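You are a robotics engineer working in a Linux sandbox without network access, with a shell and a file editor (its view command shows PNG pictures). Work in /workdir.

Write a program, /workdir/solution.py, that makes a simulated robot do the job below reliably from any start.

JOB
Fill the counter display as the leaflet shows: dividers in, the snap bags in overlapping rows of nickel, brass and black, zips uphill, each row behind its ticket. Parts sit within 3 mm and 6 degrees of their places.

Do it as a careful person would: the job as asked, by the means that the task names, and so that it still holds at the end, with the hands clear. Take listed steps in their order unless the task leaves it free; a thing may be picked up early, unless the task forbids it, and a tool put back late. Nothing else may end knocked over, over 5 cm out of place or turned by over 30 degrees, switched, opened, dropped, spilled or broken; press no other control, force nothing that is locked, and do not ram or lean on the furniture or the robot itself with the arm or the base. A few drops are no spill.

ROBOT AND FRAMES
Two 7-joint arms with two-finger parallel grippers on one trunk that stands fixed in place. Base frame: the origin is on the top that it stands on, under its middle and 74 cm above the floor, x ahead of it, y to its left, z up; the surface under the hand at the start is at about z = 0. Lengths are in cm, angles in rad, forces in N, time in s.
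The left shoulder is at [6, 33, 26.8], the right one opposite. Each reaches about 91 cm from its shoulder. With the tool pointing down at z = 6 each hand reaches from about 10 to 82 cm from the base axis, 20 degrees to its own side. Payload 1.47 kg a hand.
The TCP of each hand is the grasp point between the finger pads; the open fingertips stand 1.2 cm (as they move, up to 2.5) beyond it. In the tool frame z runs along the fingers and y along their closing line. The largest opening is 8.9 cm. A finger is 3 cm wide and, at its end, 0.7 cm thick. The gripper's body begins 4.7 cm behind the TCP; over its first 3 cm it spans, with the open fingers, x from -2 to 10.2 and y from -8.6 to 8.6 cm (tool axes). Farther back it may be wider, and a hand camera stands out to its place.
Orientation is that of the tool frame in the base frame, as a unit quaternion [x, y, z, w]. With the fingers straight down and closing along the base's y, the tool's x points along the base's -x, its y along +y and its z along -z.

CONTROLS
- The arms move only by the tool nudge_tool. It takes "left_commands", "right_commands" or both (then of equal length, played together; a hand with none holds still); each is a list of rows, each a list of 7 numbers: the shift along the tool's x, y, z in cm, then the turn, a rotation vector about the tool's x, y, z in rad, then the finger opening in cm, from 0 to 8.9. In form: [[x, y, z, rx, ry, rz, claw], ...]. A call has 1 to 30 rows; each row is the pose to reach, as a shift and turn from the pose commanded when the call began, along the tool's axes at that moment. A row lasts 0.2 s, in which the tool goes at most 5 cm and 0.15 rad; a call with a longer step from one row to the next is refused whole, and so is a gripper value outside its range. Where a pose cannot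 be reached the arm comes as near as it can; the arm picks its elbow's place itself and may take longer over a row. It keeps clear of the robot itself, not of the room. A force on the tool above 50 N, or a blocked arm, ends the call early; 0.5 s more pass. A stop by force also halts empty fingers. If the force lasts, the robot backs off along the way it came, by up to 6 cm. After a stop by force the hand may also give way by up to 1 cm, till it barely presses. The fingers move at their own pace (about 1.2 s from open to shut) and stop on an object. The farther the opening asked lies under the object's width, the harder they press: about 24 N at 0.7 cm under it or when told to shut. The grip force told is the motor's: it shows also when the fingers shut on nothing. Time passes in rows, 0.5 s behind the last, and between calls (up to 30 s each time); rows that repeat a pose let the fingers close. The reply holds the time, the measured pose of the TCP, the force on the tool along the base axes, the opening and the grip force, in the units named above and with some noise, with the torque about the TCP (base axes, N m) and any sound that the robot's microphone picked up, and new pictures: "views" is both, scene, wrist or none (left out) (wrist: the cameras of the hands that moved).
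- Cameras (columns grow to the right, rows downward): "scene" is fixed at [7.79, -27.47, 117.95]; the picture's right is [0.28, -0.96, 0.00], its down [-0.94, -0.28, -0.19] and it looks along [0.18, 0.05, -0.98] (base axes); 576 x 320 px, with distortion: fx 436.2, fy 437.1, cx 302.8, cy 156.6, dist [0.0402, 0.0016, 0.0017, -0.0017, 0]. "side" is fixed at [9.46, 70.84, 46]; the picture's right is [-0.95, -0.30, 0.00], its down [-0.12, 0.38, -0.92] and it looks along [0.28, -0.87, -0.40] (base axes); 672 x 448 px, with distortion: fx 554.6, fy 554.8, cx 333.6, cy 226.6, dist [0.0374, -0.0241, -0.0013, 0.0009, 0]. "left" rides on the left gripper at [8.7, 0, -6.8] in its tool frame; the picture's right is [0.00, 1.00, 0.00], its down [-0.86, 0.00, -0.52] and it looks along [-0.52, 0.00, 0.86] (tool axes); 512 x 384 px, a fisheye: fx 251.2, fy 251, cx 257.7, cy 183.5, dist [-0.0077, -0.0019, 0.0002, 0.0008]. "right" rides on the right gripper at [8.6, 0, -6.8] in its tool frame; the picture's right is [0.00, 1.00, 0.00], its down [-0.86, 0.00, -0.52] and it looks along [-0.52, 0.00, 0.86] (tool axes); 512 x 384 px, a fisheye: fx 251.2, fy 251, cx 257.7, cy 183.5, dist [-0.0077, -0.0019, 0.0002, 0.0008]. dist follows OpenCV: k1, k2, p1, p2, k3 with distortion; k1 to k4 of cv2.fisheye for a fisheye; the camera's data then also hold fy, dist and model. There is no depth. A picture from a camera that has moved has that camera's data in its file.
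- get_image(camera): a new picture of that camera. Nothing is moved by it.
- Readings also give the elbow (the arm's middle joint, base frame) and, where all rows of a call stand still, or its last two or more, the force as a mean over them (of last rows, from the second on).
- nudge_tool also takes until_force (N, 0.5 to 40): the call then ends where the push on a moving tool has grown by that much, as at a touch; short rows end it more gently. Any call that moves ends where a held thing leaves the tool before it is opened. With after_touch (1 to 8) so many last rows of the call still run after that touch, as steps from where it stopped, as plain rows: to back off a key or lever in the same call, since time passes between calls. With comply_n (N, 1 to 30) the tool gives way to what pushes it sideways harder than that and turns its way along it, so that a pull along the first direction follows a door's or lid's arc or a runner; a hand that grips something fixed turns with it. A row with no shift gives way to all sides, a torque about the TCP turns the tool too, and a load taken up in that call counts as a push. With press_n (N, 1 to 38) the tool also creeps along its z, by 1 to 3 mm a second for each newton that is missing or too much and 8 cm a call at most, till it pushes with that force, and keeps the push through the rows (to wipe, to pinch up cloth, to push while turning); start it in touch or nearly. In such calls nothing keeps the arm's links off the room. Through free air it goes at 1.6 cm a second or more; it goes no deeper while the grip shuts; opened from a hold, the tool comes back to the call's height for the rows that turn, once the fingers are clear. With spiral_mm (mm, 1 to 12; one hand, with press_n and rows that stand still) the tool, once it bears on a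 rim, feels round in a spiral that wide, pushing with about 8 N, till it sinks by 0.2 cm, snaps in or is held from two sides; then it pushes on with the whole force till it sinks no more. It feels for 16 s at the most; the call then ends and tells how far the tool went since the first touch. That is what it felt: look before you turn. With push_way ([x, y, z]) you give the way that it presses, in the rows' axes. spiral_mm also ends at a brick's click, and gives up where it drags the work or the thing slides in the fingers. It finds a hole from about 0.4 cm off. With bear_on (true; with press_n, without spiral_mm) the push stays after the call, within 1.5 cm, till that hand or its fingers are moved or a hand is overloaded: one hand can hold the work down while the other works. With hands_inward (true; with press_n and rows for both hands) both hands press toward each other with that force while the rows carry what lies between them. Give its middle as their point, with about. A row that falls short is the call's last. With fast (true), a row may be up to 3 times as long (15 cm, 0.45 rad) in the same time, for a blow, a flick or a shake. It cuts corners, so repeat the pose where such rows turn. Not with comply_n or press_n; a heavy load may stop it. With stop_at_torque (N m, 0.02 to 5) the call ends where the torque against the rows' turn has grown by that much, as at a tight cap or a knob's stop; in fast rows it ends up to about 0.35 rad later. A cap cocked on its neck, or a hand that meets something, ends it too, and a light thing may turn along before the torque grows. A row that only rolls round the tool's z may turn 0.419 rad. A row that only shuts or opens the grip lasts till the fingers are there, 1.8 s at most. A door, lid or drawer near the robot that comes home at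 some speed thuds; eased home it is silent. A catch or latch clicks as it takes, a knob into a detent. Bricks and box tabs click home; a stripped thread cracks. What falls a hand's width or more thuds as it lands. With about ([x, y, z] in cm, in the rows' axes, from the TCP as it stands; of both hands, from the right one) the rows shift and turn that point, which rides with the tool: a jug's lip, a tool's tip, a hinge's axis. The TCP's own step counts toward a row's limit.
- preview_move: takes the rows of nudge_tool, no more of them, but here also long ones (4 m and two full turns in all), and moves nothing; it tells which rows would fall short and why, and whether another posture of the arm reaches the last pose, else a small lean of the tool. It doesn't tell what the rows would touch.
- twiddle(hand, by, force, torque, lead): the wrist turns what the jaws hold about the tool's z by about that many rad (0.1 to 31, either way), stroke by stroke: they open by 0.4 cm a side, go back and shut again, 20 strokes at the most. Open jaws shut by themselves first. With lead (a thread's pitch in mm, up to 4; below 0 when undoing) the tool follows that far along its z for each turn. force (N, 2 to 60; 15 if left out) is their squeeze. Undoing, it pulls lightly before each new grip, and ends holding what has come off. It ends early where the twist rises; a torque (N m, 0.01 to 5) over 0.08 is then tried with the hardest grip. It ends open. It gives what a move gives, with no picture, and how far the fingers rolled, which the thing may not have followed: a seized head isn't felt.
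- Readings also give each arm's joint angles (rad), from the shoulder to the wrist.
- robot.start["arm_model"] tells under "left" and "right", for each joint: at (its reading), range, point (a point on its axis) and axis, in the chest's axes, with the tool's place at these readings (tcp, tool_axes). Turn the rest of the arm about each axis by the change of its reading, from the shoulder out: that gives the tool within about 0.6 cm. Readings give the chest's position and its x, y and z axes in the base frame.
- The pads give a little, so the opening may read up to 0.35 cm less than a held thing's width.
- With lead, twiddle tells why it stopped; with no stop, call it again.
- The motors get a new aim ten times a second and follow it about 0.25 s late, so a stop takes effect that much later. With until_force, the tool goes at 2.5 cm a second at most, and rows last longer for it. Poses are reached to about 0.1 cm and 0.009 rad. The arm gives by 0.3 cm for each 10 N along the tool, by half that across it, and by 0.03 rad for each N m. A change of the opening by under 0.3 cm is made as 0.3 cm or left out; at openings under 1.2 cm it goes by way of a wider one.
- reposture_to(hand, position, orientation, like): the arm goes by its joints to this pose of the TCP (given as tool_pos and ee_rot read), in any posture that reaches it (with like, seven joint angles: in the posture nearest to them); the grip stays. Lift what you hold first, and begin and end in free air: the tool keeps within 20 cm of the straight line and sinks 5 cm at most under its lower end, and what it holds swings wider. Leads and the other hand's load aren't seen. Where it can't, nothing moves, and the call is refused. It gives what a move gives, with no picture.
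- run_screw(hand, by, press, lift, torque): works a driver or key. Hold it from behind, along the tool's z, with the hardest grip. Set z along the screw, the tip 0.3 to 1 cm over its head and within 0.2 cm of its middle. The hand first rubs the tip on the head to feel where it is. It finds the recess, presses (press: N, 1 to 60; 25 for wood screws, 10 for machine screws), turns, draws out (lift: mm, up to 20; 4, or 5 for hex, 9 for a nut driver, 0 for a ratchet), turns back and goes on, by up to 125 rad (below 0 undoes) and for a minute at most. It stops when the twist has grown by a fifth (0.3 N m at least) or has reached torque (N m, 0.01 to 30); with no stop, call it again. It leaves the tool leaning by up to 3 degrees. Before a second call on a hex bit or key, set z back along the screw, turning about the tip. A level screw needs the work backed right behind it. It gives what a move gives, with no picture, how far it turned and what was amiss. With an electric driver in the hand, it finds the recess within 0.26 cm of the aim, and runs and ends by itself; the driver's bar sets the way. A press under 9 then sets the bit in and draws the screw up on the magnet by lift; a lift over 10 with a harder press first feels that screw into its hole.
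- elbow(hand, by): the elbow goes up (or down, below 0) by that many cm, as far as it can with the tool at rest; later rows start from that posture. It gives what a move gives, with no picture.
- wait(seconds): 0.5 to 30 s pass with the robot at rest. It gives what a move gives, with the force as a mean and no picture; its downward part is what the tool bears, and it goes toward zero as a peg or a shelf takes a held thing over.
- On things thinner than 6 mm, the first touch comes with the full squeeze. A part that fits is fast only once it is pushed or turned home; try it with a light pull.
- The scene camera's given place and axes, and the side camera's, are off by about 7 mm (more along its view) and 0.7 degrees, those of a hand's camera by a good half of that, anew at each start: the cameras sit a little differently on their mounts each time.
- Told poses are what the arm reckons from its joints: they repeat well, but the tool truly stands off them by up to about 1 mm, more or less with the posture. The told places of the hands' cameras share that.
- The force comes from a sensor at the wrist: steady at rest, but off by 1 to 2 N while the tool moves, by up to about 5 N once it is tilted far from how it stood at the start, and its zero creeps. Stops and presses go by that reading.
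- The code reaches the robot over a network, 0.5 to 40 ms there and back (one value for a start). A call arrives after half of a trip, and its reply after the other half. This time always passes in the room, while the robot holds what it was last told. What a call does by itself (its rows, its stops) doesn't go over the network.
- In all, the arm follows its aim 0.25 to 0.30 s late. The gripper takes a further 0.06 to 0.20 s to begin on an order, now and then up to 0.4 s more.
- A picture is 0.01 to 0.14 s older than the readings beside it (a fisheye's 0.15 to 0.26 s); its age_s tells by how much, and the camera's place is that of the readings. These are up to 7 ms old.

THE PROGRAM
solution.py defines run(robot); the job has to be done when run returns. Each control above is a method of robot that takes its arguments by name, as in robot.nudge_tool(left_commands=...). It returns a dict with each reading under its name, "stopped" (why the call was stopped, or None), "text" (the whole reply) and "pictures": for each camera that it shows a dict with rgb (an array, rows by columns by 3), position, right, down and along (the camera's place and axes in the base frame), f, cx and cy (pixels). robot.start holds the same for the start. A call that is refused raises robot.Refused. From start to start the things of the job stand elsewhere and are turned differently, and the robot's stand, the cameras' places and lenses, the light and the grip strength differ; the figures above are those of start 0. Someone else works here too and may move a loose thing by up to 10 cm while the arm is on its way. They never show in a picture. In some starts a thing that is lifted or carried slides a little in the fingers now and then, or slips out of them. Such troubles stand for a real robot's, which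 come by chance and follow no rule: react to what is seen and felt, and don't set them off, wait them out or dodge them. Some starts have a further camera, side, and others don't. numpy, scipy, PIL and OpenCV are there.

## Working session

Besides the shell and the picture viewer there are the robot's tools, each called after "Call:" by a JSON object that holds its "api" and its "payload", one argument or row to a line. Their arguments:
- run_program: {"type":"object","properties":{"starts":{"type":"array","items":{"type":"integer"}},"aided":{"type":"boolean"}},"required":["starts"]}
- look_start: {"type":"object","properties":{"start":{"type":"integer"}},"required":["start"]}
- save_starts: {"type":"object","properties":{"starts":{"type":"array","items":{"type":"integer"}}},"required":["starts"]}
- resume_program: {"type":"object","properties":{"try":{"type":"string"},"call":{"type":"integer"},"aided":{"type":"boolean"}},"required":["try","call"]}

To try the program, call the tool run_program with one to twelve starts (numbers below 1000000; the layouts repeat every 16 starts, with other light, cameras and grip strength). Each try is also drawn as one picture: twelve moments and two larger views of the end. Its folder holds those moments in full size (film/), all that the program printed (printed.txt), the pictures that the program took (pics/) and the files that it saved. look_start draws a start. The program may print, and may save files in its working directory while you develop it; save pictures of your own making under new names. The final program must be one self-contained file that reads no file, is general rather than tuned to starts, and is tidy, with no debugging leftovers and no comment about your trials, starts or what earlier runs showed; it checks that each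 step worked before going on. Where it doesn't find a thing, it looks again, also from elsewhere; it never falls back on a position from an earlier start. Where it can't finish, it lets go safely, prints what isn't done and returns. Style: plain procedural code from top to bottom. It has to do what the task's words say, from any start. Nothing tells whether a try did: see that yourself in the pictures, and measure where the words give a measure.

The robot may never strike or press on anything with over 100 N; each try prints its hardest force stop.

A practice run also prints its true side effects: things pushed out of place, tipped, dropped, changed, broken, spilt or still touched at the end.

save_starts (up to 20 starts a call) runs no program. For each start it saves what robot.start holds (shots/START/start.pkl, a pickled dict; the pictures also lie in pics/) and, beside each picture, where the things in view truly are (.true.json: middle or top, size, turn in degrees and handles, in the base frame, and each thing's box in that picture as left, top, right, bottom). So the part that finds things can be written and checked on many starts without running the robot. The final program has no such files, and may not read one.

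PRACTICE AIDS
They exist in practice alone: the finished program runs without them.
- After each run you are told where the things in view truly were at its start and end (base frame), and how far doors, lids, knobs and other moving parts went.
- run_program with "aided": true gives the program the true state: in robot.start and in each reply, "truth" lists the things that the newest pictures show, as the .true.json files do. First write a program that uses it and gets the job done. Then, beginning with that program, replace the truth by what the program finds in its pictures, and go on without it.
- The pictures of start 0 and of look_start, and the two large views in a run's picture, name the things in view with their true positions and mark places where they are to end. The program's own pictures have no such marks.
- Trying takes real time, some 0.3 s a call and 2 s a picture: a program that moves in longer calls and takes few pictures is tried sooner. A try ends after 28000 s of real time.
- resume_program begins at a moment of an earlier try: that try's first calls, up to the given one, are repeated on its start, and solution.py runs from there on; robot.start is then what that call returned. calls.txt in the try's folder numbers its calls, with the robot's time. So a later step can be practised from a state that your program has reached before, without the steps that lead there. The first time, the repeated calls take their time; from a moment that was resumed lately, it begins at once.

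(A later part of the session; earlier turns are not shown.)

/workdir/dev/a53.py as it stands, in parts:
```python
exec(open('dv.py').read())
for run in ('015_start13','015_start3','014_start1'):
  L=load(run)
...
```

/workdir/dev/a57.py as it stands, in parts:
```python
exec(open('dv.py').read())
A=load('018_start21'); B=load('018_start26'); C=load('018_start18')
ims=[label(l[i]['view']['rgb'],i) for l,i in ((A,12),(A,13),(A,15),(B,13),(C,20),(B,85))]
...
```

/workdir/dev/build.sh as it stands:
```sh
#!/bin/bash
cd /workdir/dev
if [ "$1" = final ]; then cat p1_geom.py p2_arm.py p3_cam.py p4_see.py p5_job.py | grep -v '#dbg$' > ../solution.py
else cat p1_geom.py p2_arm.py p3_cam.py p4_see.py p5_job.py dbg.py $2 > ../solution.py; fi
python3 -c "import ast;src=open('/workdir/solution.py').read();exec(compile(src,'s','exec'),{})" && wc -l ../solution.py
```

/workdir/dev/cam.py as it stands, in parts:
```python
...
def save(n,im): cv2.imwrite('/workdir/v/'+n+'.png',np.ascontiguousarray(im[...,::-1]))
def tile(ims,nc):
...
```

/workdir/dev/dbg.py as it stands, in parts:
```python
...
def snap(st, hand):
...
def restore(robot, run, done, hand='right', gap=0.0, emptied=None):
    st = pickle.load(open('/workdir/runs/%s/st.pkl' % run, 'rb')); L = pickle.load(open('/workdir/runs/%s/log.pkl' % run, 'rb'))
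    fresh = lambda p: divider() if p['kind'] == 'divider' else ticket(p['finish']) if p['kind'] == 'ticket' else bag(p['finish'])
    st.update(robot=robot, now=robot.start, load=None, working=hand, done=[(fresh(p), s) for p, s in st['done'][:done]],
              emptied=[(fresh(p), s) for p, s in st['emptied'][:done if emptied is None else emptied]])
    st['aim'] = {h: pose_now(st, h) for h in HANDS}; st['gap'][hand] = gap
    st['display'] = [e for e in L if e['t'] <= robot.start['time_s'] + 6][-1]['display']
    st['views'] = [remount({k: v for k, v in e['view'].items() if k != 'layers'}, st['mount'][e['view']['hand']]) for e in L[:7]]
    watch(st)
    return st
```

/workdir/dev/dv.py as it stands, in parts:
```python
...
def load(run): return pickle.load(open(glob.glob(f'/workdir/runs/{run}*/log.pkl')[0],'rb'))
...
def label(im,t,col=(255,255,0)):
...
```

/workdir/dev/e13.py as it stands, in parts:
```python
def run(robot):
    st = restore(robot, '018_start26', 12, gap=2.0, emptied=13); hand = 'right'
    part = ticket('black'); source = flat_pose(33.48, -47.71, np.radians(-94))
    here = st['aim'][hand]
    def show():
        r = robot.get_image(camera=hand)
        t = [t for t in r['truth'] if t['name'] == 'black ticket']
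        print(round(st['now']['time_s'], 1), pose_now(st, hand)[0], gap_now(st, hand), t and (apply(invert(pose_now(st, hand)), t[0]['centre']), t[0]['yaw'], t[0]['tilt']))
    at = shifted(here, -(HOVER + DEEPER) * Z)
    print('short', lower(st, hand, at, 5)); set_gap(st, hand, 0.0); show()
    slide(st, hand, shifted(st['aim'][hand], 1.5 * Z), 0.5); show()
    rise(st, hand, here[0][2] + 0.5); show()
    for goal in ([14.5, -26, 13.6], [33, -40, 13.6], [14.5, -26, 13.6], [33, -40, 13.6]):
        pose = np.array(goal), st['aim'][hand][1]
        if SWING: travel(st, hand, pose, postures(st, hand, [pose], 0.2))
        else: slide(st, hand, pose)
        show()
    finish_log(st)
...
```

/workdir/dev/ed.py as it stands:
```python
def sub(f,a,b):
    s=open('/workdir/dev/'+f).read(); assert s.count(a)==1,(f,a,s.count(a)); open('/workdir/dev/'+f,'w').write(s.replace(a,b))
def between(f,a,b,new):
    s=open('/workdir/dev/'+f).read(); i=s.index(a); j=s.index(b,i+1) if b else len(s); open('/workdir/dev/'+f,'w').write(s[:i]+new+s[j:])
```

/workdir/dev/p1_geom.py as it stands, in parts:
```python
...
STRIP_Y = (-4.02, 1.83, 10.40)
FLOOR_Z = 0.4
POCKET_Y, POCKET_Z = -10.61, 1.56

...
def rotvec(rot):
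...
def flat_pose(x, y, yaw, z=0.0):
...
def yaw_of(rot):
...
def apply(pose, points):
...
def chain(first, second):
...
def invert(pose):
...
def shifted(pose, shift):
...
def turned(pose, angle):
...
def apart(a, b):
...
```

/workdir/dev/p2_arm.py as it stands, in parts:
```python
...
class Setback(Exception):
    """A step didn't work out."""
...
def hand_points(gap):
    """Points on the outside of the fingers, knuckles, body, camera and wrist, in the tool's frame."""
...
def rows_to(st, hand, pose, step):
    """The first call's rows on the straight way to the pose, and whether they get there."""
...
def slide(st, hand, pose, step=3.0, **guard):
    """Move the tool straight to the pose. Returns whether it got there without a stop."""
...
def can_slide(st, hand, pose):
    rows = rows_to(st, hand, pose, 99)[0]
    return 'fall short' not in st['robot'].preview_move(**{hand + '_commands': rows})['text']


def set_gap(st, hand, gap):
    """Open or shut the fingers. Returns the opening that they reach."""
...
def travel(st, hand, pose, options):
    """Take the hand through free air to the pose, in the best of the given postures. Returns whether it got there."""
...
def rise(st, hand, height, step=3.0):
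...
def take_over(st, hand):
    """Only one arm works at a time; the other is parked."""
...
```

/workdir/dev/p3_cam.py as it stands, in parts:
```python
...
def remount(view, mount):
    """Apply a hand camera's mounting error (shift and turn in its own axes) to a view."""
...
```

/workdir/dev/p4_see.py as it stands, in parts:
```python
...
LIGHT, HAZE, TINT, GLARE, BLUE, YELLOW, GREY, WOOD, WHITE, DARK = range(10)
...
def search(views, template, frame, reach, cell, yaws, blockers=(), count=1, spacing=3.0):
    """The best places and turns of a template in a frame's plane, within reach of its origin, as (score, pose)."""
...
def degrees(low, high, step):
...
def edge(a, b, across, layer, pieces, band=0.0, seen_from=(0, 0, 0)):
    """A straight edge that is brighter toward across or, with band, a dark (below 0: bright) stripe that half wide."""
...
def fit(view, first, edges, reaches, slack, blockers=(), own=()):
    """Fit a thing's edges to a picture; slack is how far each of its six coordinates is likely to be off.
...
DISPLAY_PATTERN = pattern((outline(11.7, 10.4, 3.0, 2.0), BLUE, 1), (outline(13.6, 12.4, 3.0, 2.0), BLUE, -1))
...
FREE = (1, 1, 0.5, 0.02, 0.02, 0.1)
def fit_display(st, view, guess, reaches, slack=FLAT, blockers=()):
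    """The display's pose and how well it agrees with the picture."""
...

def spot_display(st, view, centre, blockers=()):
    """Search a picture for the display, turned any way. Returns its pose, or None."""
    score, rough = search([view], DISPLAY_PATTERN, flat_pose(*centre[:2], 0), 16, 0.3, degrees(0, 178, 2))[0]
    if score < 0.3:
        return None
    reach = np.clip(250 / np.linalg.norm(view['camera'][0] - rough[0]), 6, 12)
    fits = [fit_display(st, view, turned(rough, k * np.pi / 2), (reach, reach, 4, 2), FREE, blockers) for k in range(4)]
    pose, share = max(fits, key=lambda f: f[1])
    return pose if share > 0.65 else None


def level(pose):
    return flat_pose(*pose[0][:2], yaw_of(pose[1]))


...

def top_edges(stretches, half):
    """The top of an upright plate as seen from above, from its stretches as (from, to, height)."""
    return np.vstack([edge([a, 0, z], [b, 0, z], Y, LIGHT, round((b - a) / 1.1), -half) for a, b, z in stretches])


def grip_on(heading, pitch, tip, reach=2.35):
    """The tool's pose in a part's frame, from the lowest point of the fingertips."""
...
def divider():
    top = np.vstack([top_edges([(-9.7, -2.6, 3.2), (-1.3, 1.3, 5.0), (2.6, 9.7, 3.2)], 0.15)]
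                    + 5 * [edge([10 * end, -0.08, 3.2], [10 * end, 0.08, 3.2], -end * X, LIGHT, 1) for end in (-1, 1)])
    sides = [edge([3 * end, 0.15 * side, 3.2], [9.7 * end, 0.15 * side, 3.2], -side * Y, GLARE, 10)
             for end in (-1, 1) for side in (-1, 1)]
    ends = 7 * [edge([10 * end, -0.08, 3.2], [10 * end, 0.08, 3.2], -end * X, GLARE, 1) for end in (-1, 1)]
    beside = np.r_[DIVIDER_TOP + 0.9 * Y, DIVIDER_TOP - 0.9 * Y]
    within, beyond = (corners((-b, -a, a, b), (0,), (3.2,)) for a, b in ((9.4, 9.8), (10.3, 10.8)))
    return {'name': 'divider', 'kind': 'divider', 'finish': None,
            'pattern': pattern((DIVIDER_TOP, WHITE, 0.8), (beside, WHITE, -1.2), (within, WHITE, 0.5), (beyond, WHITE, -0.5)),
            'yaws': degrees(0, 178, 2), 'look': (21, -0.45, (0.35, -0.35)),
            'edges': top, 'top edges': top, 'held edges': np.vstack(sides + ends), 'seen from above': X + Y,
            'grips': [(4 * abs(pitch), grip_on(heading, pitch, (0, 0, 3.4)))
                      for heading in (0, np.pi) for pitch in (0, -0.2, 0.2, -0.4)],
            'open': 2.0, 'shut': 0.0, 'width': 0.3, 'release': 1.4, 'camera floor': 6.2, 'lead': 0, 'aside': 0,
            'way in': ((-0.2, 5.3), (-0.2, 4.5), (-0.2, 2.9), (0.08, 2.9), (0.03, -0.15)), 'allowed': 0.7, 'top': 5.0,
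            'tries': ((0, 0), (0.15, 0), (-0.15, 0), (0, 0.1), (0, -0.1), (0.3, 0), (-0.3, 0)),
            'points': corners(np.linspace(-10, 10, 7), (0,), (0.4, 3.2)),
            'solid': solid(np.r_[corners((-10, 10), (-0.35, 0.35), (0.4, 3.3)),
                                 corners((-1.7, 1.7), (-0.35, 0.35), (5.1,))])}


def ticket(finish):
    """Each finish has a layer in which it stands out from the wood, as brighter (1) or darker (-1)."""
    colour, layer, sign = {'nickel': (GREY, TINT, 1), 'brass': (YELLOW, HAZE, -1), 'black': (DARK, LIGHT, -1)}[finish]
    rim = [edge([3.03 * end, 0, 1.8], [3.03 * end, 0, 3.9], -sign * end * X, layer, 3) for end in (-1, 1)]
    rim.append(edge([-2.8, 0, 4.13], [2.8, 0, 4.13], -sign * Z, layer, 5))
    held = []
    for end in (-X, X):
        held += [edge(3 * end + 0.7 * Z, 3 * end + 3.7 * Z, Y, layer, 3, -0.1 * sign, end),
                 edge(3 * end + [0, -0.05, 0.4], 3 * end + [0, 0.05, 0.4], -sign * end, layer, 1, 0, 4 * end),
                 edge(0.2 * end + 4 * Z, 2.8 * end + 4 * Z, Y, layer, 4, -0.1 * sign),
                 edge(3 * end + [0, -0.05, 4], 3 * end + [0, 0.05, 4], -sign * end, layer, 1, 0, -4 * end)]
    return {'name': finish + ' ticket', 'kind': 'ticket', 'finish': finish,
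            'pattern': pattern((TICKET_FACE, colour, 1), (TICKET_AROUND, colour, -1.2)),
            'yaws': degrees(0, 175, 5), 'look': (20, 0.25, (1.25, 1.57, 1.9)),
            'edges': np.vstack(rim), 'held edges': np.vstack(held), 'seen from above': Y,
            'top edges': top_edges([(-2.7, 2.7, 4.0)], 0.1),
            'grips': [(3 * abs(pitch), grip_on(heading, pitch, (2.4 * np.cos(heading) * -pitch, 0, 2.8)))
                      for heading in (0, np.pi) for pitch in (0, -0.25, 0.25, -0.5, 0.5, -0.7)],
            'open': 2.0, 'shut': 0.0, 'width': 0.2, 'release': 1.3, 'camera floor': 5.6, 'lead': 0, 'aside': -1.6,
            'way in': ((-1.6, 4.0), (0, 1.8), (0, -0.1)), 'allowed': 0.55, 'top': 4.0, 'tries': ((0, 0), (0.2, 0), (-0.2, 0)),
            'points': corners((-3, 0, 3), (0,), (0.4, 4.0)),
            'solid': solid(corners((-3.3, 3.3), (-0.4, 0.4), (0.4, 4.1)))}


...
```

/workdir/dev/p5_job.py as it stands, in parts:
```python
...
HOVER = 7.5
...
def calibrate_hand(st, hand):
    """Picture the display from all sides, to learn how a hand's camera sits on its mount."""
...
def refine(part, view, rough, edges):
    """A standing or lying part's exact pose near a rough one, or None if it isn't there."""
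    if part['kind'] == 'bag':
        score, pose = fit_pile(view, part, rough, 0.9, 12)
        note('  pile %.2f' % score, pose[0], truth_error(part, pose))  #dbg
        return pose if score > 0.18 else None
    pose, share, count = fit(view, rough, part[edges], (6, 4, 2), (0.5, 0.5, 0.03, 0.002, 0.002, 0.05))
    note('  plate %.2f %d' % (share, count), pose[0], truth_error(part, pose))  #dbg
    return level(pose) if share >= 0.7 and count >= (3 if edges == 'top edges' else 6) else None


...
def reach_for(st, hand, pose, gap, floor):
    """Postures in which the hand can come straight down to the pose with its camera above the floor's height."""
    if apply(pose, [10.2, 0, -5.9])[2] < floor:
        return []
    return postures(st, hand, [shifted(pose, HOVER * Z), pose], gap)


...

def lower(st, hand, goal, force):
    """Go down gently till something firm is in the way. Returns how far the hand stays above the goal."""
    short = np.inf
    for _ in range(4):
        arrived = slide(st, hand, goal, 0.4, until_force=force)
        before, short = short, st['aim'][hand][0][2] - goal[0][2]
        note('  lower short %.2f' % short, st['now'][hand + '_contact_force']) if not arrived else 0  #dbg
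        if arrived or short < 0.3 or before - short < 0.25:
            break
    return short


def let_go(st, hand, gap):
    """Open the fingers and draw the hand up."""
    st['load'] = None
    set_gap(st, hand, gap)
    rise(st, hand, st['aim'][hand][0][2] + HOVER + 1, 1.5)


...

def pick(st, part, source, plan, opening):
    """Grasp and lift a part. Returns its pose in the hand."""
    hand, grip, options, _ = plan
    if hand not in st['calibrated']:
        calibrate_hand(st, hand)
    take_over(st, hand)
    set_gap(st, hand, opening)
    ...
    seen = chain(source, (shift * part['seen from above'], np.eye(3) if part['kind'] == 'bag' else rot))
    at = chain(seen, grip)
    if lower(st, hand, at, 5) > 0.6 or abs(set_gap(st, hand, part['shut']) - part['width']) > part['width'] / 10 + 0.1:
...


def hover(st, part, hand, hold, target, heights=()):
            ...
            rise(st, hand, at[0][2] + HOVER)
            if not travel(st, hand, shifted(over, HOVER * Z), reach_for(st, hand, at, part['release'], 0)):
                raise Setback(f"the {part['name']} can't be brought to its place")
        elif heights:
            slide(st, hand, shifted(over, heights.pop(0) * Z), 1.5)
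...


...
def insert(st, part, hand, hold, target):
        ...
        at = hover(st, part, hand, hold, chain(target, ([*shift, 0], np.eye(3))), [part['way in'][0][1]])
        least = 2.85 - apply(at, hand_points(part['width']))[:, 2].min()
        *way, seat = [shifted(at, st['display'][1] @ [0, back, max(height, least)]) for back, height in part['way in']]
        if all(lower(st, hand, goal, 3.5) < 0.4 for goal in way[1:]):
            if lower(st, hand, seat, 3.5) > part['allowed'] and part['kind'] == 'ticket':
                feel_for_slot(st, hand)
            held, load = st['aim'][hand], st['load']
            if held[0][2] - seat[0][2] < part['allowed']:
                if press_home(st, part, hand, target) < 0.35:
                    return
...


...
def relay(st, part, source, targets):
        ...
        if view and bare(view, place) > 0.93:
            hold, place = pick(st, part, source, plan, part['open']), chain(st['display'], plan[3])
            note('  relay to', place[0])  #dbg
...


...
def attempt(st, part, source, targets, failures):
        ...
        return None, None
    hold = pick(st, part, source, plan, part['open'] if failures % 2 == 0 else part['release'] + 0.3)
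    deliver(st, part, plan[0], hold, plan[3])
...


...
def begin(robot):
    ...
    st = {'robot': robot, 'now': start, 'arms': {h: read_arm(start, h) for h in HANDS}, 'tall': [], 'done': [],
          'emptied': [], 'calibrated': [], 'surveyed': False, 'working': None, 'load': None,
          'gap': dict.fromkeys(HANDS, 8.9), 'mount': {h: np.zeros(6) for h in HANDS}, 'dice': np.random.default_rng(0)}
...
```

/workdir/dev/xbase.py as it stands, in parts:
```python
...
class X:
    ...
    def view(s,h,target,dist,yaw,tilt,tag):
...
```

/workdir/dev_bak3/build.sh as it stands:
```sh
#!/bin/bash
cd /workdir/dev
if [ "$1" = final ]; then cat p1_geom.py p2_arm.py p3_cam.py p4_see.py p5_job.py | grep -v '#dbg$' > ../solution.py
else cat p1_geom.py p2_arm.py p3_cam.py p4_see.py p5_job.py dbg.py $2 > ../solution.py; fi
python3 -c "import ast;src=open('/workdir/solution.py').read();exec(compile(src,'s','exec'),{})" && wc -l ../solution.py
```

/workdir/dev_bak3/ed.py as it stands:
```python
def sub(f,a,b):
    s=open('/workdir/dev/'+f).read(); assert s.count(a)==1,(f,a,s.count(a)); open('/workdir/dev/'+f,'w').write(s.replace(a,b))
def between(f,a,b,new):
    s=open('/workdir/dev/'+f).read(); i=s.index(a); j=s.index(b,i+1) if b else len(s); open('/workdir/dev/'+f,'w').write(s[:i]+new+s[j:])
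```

```bash
cd /workdir; grep -n "" runs/022_start28/notes.txt | grep -E "\[(2[1-6]|4[89]|5[0-5])\|" | cut -c1-210
```

```text
44:[21|146]   pile 0.74 [31.01 -0.17  0.00] err [-0.02 -0.89] 1.5
45:[21|146]   flap 0.006 0.032 shine 0.85
46:[21|146] brass bag at [31.01 -0.17  0.00] plan ('right', array([-0.00, -0.19, -0.98]), array([ 0.86,  0.11,  0.00,  2.28,  0.16,  0.90, -2.53]))
47:[21|148]   route 2 [ 0.86  0.11  0.00  2.28  0.16  0.90 -2.53]
48:[22|155]   pile 0.70 [30.96 -0.13  0.00] err [-0.07 -0.94] 0.5
49:[22|159]   lower short 1.70 [-0.4, -0.4, 0.8]
50:[22|160]   lower short 1.69 [-0.3, -0.6, 0.9]
51:[22|160]   missed 6.8
52:[22|162] SETBACK the fingers missed the brass bag
53:[23|164]   pile 0.73 [30.89 -0.05  0.00] err [-0.16 -1.00] -0.5
54:[23|164]   flap 0.000 0.049 shine 0.94
55:[23|164] brass bag at [30.89 -0.05  0.00] plan ('right', array([-0.00, -0.19, -0.98]), array([ 0.86,  0.11,  0.00,  2.28,  0.17,  0.90, -2.49]))
56:[24|168]   pile 0.70 [31.00 -0.14  0.00] err [-0.06 -0.90] 2.5
57:[24|174]   gripped 4.76 16.0 [-0.1, 0.0, -0.1]
58:[25|183]   display 1.00 [ 38.98 -17.72   0.05] 86.8
59:[26|190]   display 1.00 [ 38.99 -17.72   0.03] 86.77
60:[26|190]   misfit 0.44 [ 0.10  0.75 -0.00] [-0.00 -0.00 -1.00] TRUE [0.03 6.61 3.20] yaw 0 tilt 22
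61:[26|190] guesses black bag ['0.92 (23,-44)', '0.86 (17,4)', '0.78 (41,16)', '0.62 (14,-11)', '0.62 (35,8)']
120:[49|387]   pile 0.75 [21.92 18.57  0.00] err [-0.02 -0.94] 2.5
121:[49|387]   flap -0.000 0.053 shine 0.93
122:[49|387] brass bag at [21.92 18.57  0.00] plan ('right', array([-0.00, -0.19, -0.98]), array([ 1.22,  0.48,  0.00,  1.75,  0.15,  1.05, -2.44]))
123:[50|392]   pile 0.63 [21.90 18.61  0.00] err [-0.07 -0.94] 0.5
124:[50|397]   missed 4.12
125:[50|400] SETBACK the fingers missed the brass bag
126:[51|403]   pile 0.72 [19.53 25.28  0.00] err [-0.01 -0.92] 0.5
127:[52|406]   pile 0.71 [19.51 25.29  0.00] err [-0.03 -0.94] 1.5
128:[52|406]   flap 0.006 0.067 shine 0.93
129:[52|406] brass bag at [19.51 25.29  0.00] plan ('right', array([-0.00, -0.19, -0.98]), array([ 1.29,  0.66,  0.00,  1.46,  0.16,  1.15, -2.32]))
130:[52|408]   route 2 [ 1.29  0.66  0.00  1.46  0.16  1.15 -2.32]
131:[52|409] REFUSED reposture_to it found no way there; nothing moved [ 0.96  0.53  0.07  1.56  0.50  1.16 -1.89] [ 1.29  0.66  0.00  1.46  0.16  1.15 -2.32] [19.91 25.45 10.29]
132:[53|412]   pile 0.62 [19.54 25.35  0.00] err [-0.08 -0.89] 0.5
133:[53|418]   gripped 4.8 15.6 [0.1, -0.6, -0.2]
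134:[53|420] TEXT right hand out of reach, approached as far as the arm can: row 3 (row 3: the arm would meet the other arm; short by 0.5 cm and 0.0 rad)
135:[53|421] TEXT right hand out of reach, approached as far as the arm can: row 1 (row 1: the arm would meet the other arm; short by 1.7 cm and 0.0 rad)
136:[54|426]   display 0.83 [ 38.84 -17.62   0.05] 86.87
137:[54|431]   lower short 0.26 [0.6, -0.8, -0.2]
138:[55|435]   display 0.91 [ 38.88 -17.62   0.03] 86.7
139:[55|435]   misfit 0.56 [-0.05  0.60  0.00] [-0.00 -0.00  1.00] TRUE [-0.01 -5.01  3.20] yaw 1 tilt 23
140:[55|435] guesses black bag ['0.79 (41,16)']
```

```bash
cd /workdir/dev; cat > t24.py <<'E'
exec(open('dv.py').read())
def tp(t): return flat_pose(*t['centre'][:2],np.radians(t['yaw']))
for run in ('018_start21','018_start26','022_start22','022_start28','022_start31','014_start1'):
    L=load(run); st=pickle.load(open(glob.glob(f'/workdir/runs/{run}*/st.pkl')[0],'rb'))
    for i,e in enumerate(L):
        v=e['view']; 
        if not 1.2<v['gap']<2.2 and v['gap']>0.1: continue
        v=remount(v,st['mount'][v['hand']])
        for t in e['truth']:
            if 'ticket' in t['name'] and 'rest' not in t['name'] and apart(t['centre'],v['tool'][0])<2.5 and t['tilt']<5 and v['tool'][0][2]<16:
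                f=t['name'].split()[0]; P=shifted(tp(t),(t['centre'][2]-2.2)*Z)
                layer,sign={'nickel':(TINT,1),'brass':(HAZE,-1),'black':(LIGHT,-1)}[f]
                out=[]
                for lay,sg in ((LIGHT,1 if f!='black' else -1),(layer,sign)):
                    E=edge([-2.7,0,4],[2.7,0,4],Y,lay,5,-0.1*sg)
                    pose,share,count=fit(v,shifted(P,P[1]@[0,0.15,0]),E,(6,4,2),(0.5,0.5,0.03,0.002,0.002,0.05))
                    d=chain(invert(P),pose); out.append('%.1f %d y%.2f a%.1f'%(share,count,d[0][1],np.degrees(yaw_of(d[1]))))
                print(run,i,f,'z',t['centre'][2],out)
E
python3 t24.py
cat > t25.py <<'E'
exec(open('dv.py').read())
for run in ('022_start22','018_start21','018_start26','018_start18'):
    L=load(run); st=pickle.load(open(glob.glob(f'/workdir/runs/{run}*/st.pkl')[0],'rb')); st['done']=[]
    ims=[]
    for i in range(3,7):
        v=remount(L[i]['view'],np.zeros(6)); c=L[i]['display'][0]
        score, rough = search([v], DISPLAY_PATTERN, flat_pose(*c[:2], 0), 16, 0.3, degrees(0, 178, 2))[0]
        reach = np.clip(250 / np.linalg.norm(v['camera'][0] - rough[0]), 6, 12)
        fits = [fit_display(st, v, turned(rough, k * np.pi / 2), (reach, reach, 4, 2), FREE, ()) for k in range(4)]
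        print(run,i,'%.2f'%score,rough[0],np.degrees(yaw_of(rough[1])).round(),c,[round(f[1],2) for f in fits])
        ims.append(label(v['rgb'],i))
    if run=='022_start22': save('a',tile(ims,2))
E
python3 t25.py
```

```text
018_start21 69 brass z 2.4 ['1.0 5 y0.01 a-0.4', '1.0 5 y-0.09 a-0.7']
018_start21 71 black z 2.2 ['1.0 5 y-0.03 a-0.1', '1.0 5 y-0.03 a-0.1']
018_start21 72 black z 2.2 ['0.8 4 y-0.10 a0.4', '0.8 4 y-0.10 a0.4']
018_start21 75 black z 2.4 ['0.6 3 y0.05 a-6.1', '0.6 3 y0.05 a-6.1']
018_start21 81 nickel z 2.4 ['1.0 5 y-0.04 a-0.8', '0.8 4 y0.23 a-0.7']
018_start26 76 brass z 2.2 ['1.0 5 y0.09 a-1.0', '0.8 4 y0.06 a-0.1']
018_start26 79 brass z 2.4 ['1.0 5 y-0.01 a-0.6', '1.0 5 y-0.02 a-0.3']
018_start26 82 black z 2.2 ['1.0 5 y0.25 a-3.4', '1.0 5 y0.25 a-3.4']
018_start26 97 nickel z 2.2 ['1.0 5 y0.05 a-0.4', '1.0 5 y0.07 a-0.3']
022_start22 56 brass z 2.2 ['1.0 5 y-0.04 a-0.3', '1.0 5 y-0.15 a0.3']
022_start22 59 brass z 2.4 ['1.0 5 y-0.03 a-0.6', '1.0 5 y-0.11 a-0.0']
022_start22 62 black z 2.2 ['0.6 3 y0.10 a2.0', '0.6 3 y0.10 a2.0']
022_start22 64 black z 2.2 ['0.8 4 y0.28 a0.7', '0.8 4 y0.28 a0.7']
022_start22 67 black z 2.4 ['1.0 5 y0.19 a-0.8', '1.0 5 y0.19 a-0.8']
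022_start22 70 nickel z 2.2 ['1.0 5 y-0.06 a0.1', '1.0 5 y-0.07 a-0.2']
022_start22 72 nickel z 2.2 ['1.0 5 y-0.02 a-0.1', '1.0 5 y-0.03 a0.1']
022_start22 75 nickel z 2.4 ['1.0 5 y-0.01 a-0.1', '1.0 5 y0.32 a0.0']
022_start28 61 brass z 2.2 ['0.8 4 y-0.01 a-0.1', '0.8 4 y-0.15 a-0.3']
022_start28 64 brass z 2.4 ['1.0 5 y0.07 a-0.6', '1.0 5 y0.11 a0.0']
022_start28 67 black z 2.2 ['0.8 4 y-0.17 a-0.9', '0.8 4 y-0.17 a-0.9']
022_start28 69 black z 2.2 ['0.8 4 y0.17 a0.5', '0.8 4 y0.17 a0.5']
022_start28 70 black z 2.2 ['1.0 5 y-0.21 a-0.4', '1.0 5 y-0.21 a-0.4']
022_start28 71 black z 2.2 ['0.8 4 y-0.19 a-0.9', '0.8 4 y-0.19 a-0.9']
022_start28 72 black z 2.2 ['1.0 5 y0.23 a0.2', '1.0 5 y0.23 a0.2']
022_start28 73 black z 2.2 ['0.8 4 y0.17 a0.8', '0.8 4 y0.17 a0.8']
022_start28 74 black z 2.2 ['1.0 5 y-0.25 a-0.2', '1.0 5 y-0.25 a-0.2']
022_start28 75 black z 2.2 ['1.0 5 y0.08 a1.2', '1.0 5 y0.08 a1.2']
022_start28 76 black z 2.2 ['1.0 5 y0.19 a0.0', '1.0 5 y0.19 a0.0']
022_start28 77 black z 2.2 ['0.8 4 y0.15 a0.8', '0.8 4 y0.15 a0.8']
022_start28 78 black z 2.2 ['1.0 5 y-0.27 a-0.9', '1.0 5 y-0.27 a-0.9']
022_start28 79 black z 2.2 ['0.6 3 y-0.10 a-2.8', '0.6 3 y-0.10 a-2.8']
022_start31 55 brass z 2.2 ['0.8 4 y-0.03 a0.4', '0.8 4 y0.13 a0.0']
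022_start31 58 brass z 2.4 ['1.0 5 y-0.01 a0.3', '1.0 5 y-0.00 a-0.5']
022_start31 61 black z 2.2 ['0.8 4 y0.11 a0.9', '0.8 4 y0.11 a0.9']
022_start31 64 black z 2.4 ['0.8 4 y0.17 a0.6', '0.8 4 y0.17 a0.6']
022_start31 66 nickel z 2.2 ['1.0 5 y0.01 a0.2', '1.0 5 y0.03 a0.0']
022_start31 67 nickel z 2.2 ['1.0 5 y-0.02 a0.2', '1.0 5 y0.02 a0.9']
022_start31 70 nickel z 2.4 ['1.0 5 y0.07 a-0.0', '0.8 4 y0.38 a0.4']
014_start1 68 brass z 2.2 ['0.8 4 y-0.01 a0.7', '0.8 4 y0.13 a1.0']
014_start1 71 brass z 2.2 ['0.7 2 y0.00 a-1.5', '1.0 3 y0.14 a-0.2']
014_start1 72 brass z 2.2 ['0.8 4 y-0.03 a0.6', '0.8 4 y0.11 a0.3']
014_start1 76 brass z 2.2 ['1.0 3 y-0.08 a-3.3', '1.0 3 y0.07 a-0.5']
014_start1 77 brass z 2.2 ['0.8 4 y-0.02 a0.2', '0.8 4 y0.06 a1.8']
014_start1 78 brass z 2.2 ['1.0 3 y-0.01 a-3.6', '1.0 3 y0.15 a-0.5']
014_start1 79 brass z 2.2 ['0.8 4 y-0.05 a0.0', '0.8 4 y-0.14 a-1.8']
014_start1 85 brass z 2.2 ['1.0 3 y0.20 a-1.2', '1.0 3 y-0.09 a0.7']
014_start1 86 brass z 2.2 ['0.8 4 y0.04 a-0.1', '0.6 3 y0.10 a1.8']
014_start1 88 brass z 2.2 ['0.0 0 y0.15 a-0.0', '0.0 0 y0.15 a-0.0']
014_start1 89 brass z 2.2 ['0.8 4 y0.02 a-0.4', '1.0 5 y-0.09 a-1.1']
014_start1 93 brass z 2.2 ['0.0 0 y-0.06 a-1.7', '1.0 3 y0.10 a-0.9']
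014_start1 94 brass z 2.2 ['0.8 4 y0.02 a-0.1', '0.8 4 y0.10 a1.5']
014_start1 99 brass z 2.2 ['1.0 3 y-0.14 a2.4', '1.0 3 y0.15 a-1.2']
014_start1 100 brass z 2.2 ['0.8 4 y0.03 a-0.3', '0.8 4 y-0.09 a-1.2']
014_start1 103 brass z 2.4 ['1.0 5 y0.09 a0.2', '1.0 5 y0.10 a0.2']
022_start22 3 0.69 [ 36.662 -18.278   0.   ] 0.0 [ 32.462 -18.278   0.   ] [np.float64(0.2), np.float64(0.39), np.float64(0.26), np.float64(0.29)]
022_start22 4 0.82 [ 33.962 -17.378   0.   ] 90.0 [ 32.462 -18.278   0.   ] [np.float64(0.38), np.float64(0.38), np.float64(1.0), np.float64(0.23)]
022_start22 5 0.69 [ 35.462 -18.245   0.   ] 2.0 [ 33.362 -17.645   0.   ] [np.float64(0.27), np.float64(0.37), np.float64(0.22), np.float64(0.57)]
022_start22 6 0.71 [ 33.062 -18.545   0.   ] 90.0 [ 33.362 -17.645   0.   ] [np.float64(0.36), np.float64(0.21), np.float64(0.99), np.float64(0.32)]
018_start21 3 0.97 [ 33.965 -19.786   0.   ] 90.0 [ 33.665 -20.386   0.   ] [np.float64(0.44), np.float64(0.18), np.float64(1.0), np.float64(0.18)]
018_start21 4 0.84 [ 32.963 -20.274   0.   ] 92.0 [ 32.663 -19.074   0.   ] [np.float64(0.45), np.float64(0.26), np.float64(1.0), np.float64(0.22)]
018_start21 5 0.96 [ 35.237 -19.561   0.   ] 90.0 [ 32.237 -20.161   0.   ] [np.float64(0.42), 0.0, np.float64(1.0), np.float64(0.18)]
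018_start21 6 0.97 [ 34.701 -18.981   0.   ] 90.0 [ 33.801 -20.181   0.   ] [np.float64(0.38), np.float64(0.18), np.float64(1.0), np.float64(0.24)]
018_start26 3 0.73 [ 27.74  -19.942   0.   ] 84.0 [ 27.14  -20.242   0.   ] [np.float64(0.53), np.float64(0.34), np.float64(1.0), np.float64(0.34)]
018_start26 4 0.93 [ 28.04  -21.142   0.   ] 84.0 [ 27.14  -20.242   0.   ] [np.float64(0.42), np.float64(0.18), np.float64(1.0), np.float64(0.12)]
018_start26 5 0.72 [ 29.222 -20.565   0.   ] 84.0 [ 26.822 -20.265   0.   ] [np.float64(0.5), np.float64(0.29), np.float64(0.45), np.float64(0.23)]
018_start26 6 0.93 [ 28.622 -19.665   0.   ] 84.0 [ 26.822 -20.265   0.   ] [np.float64(0.51), np.float64(0.11), np.float64(1.0), np.float64(0.26)]
018_start18 3 0.84 [ 36.466 -18.671   0.   ] 8.0 [ 36.466 -18.671   0.   ] [np.float64(0.33), np.float64(0.3), np.float64(1.0), np.float64(0.15)]
018_start18 4 0.96 [ 35.845 -19.068   0.   ] 10.0 [ 36.145 -17.868   0.   ] [np.float64(0.37), np.float64(0.37), np.float64(0.98), np.float64(0.25)]
018_start18 5 0.97 [ 35.613 -19.623   0.   ] 10.0 [ 35.613 -18.123   0.   ] [np.float64(0.48), np.float64(0.31), np.float64(0.99), np.float64(0.34)]
018_start18 6 0.72 [ 36.429 -18.693   0.   ] 8.0 [ 35.829 -18.693   0.   ] [np.float64(0.39), np.float64(0.34), np.float64(1.0), np.float64(0.2)]
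```

View /workdir/v/a.png

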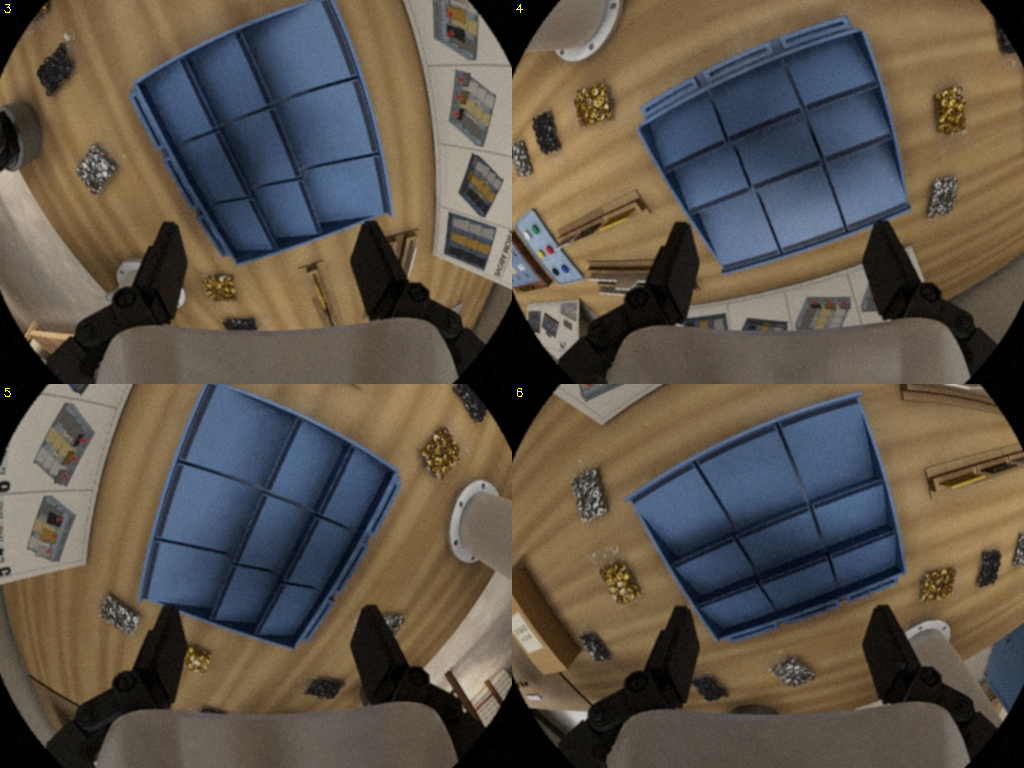

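```bash
cd /workdir; cp -r dev dev_bak4; cd dev; python3 - <<'E'
exec(open('ed.py').read())
# display spotting from several rough starts
between('p4_see.py','def spot_display','def level','''def spot_display(st, view, centre, blockers=()):
    """Search a picture for the display, as it last stood or turned any way. Returns its pose, or None."""
    found = search([view], DISPLAY_PATTERN, flat_pose(*centre[:2], 0), 16, 0.3, degrees(0, 178, 2), (), 3, 1.5)
    reach = np.clip(250 / np.linalg.norm(view['camera'][0] - centre), 6, 12)
    rounds = [[turned(rough, k * np.pi / 2) for k in range(4)] for score, rough in found if score > 0.3]
    for roughs in rounds + [[st['display']]] * bool(st['display']):
        fits = [fit_display(st, view, rough, (reach, reach, 4, 2), FREE, blockers) for rough in roughs]
        pose, share = max(fits, key=lambda f: f[1])
        if share > 0.7:
            return pose
    return None


''')
sub('p4_see.py','''def top_edges(stretches, half):
    """The top of an upright plate as seen from above, from its stretches as (from, to, height)."""
    return np.vstack([edge([a, 0, z], [b, 0, z], Y, LIGHT, round((b - a) / 1.1), -half) for a, b, z in stretches])
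''','''def top_edges(stretches, band):
    """The top of an upright plate as a stripe seen from above, from its stretches as (from, to, height)."""
    return np.vstack([edge([a, 0, z], [b, 0, z], Y, LIGHT, round((b - a) / 1.1), band) for a, b, z in stretches])
''')
sub('p4_see.py','(2.6, 9.7, 3.2)], 0.15)]','(2.6, 9.7, 3.2)], -0.15)]')
sub('p4_see.py',"top_edges([(-2.7, 2.7, 4.0)], 0.1)","top_edges([(-2.7, 2.7, 4.0)], 0.1 if finish == 'black' else -0.1)")
sub('p4_see.py',"'held edges': np.vstack(held), 'seen from above': Y,","'held edges': np.vstack(held), 'seen from above': 0 * Y,")
sub('p4_see.py',"(2.4 * np.cos(heading) * -pitch, 0, 2.8)","(2.4 * np.cos(heading) * -pitch, 0, 2.1)")
sub('p4_see.py',"grip_on(heading, pitch, (0, 0, 3.4))","grip_on(heading, pitch, (0, 0, 2.95))")
sub('p2_arm.py','''    rows = rows_to(st, hand, pose, 99)[0]
    return''','''    rows = rows_to(st, hand, pose, 1.5)[0]
    return''')
sub('p5_job.py',"""    return level(pose) if share >= 0.7 and count >= (3 if edges == 'top edges' else 6) else None""",
"""    least_share, least_count = (0.55, 3) if edges == 'top edges' else (0.7, 6)
    return level(pose) if share >= least_share and count >= least_count else None""")
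sub('p5_job.py','''    if apply(pose, [10.2, 0, -5.9])[2] < floor:
        return []
''','''    refused = [hand == h and np.linalg.norm(pose[0] - p[0]) < 1.5 and np.linalg.norm(rotvec(pose[1].T @ p[1])) < 0.12
               for h, p in st['refused']]
    if any(refused) or apply(pose, [10.2, 0, -5.9])[2] < floor:
        return []
''')
sub('p5_job.py','''def lower(st, hand''','''def approach(st, hand, pose, options, aside=0):
    """Bring the hand over a pose that it can come down to. A pose that the robot won't take isn't chosen again."""
    if not (travel(st, hand, shifted(pose, HOVER * Z + aside), options) and can_slide(st, hand, pose)):
        st['refused'].append((hand, pose))
        raise Setback(f"the {hand} hand can't get there")


def lower(st, hand''')
between('p5_job.py','def pick(st','''    at = chain(seen, grip)''','''def pick(st, part, source, plan, failures=0):
    """Grasp and lift a part, every other time with the fingers less wide. Returns its pose in the hand."""
    hand, grip, options, _ = plan
    opening = part['release'] + 0.3 if failures % 2 else part['open']
    if hand not in st['calibrated']:
        calibrate_hand(st, hand)
    take_over(st, hand)
    set_gap(st, hand, opening)
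    approach(st, hand, chain(source, grip), options)
    seen = refine(part, snap(st, hand), source, 'top edges') or (failures >= 2 and source)
    shift, rot = chain(invert(source), seen or source)
    if not seen or np.linalg.norm(shift) > 0.85:
        raise Setback(f"the {part['name']} is no longer where it was")
    seen = chain(source, (shift * part['seen from above'], rot if part['kind'] == 'divider' else np.eye(3)))
''')
sub('p5_job.py',"pick(st, part, source, plan, part['open']), chain","pick(st, part, source, plan), chain")
sub('p5_job.py',"pick(st, part, source, plan, part['open'] if failures % 2 == 0 else part['release'] + 0.3)","pick(st, part, source, plan, failures)")
sub('p5_job.py','''            if not travel(st, hand, shifted(over, HOVER * Z), reach_for(st, hand, at, part['release'], 0)):
                raise Setback(f"the {part['name']} can't be brought to its place")
''','''            approach(st, hand, at, reach_for(st, hand, at, part['release'], 0), over[0] - at[0])
''')
sub('p5_job.py',"""'emptied': [], 'calibrated'""","""'display': None, 'refused': [], 'emptied': [], 'calibrated'""")
# deeper grips: lift the fingertips clear of the front wall before opening
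sub('p5_job.py','''    st['load'] = None
    set_gap(st, hand, part['release'])
    rise(st, hand, top[0][2] + 1.6, 1.0)
''','''    if tips < WALL_Z:
        slide(st, hand, shifted(here, (WALL_Z - tips) * Z), 0.3)
    st['load'] = None
    set_gap(st, hand, part['release'])
    rise(st, hand, top[0][2] + 1.6, 1.0)
''')
sub('p5_job.py','''        least = 2.85 - apply(at, hand_points(part['width']))[:, 2].min()
        *way, seat = [shifted(at, st['display'][1] @ [0, back, max(height, least)]) for back, height in part['way in']]
''','''        *way, seat = [shifted(at, st['display'][1] @ [0, back, height]) for back, height in part['way in']]
''')
sub('p5_job.py','''            held, load = st['aim'][hand], st['load']
            if held[0][2] - seat[0][2] < part['allowed']:
''','''            held, load = shifted(st['aim'][hand], 0.5 * Z), st['load']
            if st['aim'][hand][0][2] - seat[0][2] < part['allowed']:
''')
sub('p1_geom.py','FLOOR_Z = 0.4\n','FLOOR_Z, WALL_Z = 0.4, 2.8\n')
E
sed -i "s/st.update(robot=robot, now=robot.start, load=None, working=hand,/st.update(robot=robot, now=robot.start, load=None, refused=[], working=hand,/" dbg.py
sed -i "s/    st\['aim'\] = {h: pose_now(st, h) for h in HANDS}; st\['gap'\]\[hand\] = gap/    st['aim'] = {h: pose_now(st, h) for h in HANDS}; st['gap'][hand] = gap; st['stand'] = stand_solids(st)/" dbg.py
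cat > t25.py <<'E'
exec(open('dv.py').read())
for run in ('022_start22','018_start26'):
    L=load(run); st=pickle.load(open(glob.glob(f'/workdir/runs/{run}*/st.pkl')[0],'rb')); st['done']=[]
    for i in range(3,7):
        v=remount(L[i]['view'],np.zeros(6)); st['display']=L[i]['display']; t=time.time()
        p=spot_display(st,v,st['display'][0]); print(run,i,p and p[0],time.time()-t)
E
python3 t25.py; ./build.sh dev
```

```text
022_start22 3 [ 33.281 -18.456  -1.151] 0.7559733390808105
022_start22 4 [ 33.362 -17.645  -1.142] 0.44112300872802734
022_start22 5 [ 32.348 -17.942  -1.194] 0.7673506736755371
022_start22 6 [ 32.512 -18.41   -1.153] 0.44745683670043945
018_start26 3 [ 27.377 -20.315   0.587] 0.3357720375061035
018_start26 4 [ 26.822 -20.265   0.719] 0.42923736572265625
018_start26 5 [ 26.828 -20.485   0.721] 0.7446448802947998
018_start26 6 [ 27.128 -20.317   0.716] 0.42812132835388184
1444 ../solution.py
```

```bash
cd /workdir/dev; python3 - <<'E'
exec(open('ed.py').read())
sub('p5_job.py','''            held, load = shifted(st['aim'][hand], 0.5 * Z), st['load']
            if st['aim'][hand][0][2] - seat[0][2] < part['allowed']:
''','''            held, load = st['aim'][hand], st['load']
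            if held[0][2] - seat[0][2] < part['allowed']:
''')
E
./build.sh dev; cat > rep.sh <<'E'
#!/bin/bash
# short report of runs
for d in /workdir/runs/$1*; do echo "== $d"; grep -E "SETBACK|SLIP|after |insert failed|TEXT|STOP reposture|calibrated|spiral|drag |relay|stray" $d/notes.txt | cut -c1-${2:-170}; echo "refused: $(grep -c REFUSED $d/notes.txt)"; done
E
chmod +x rep.sh
```

```text
1444 ../solution.py
```

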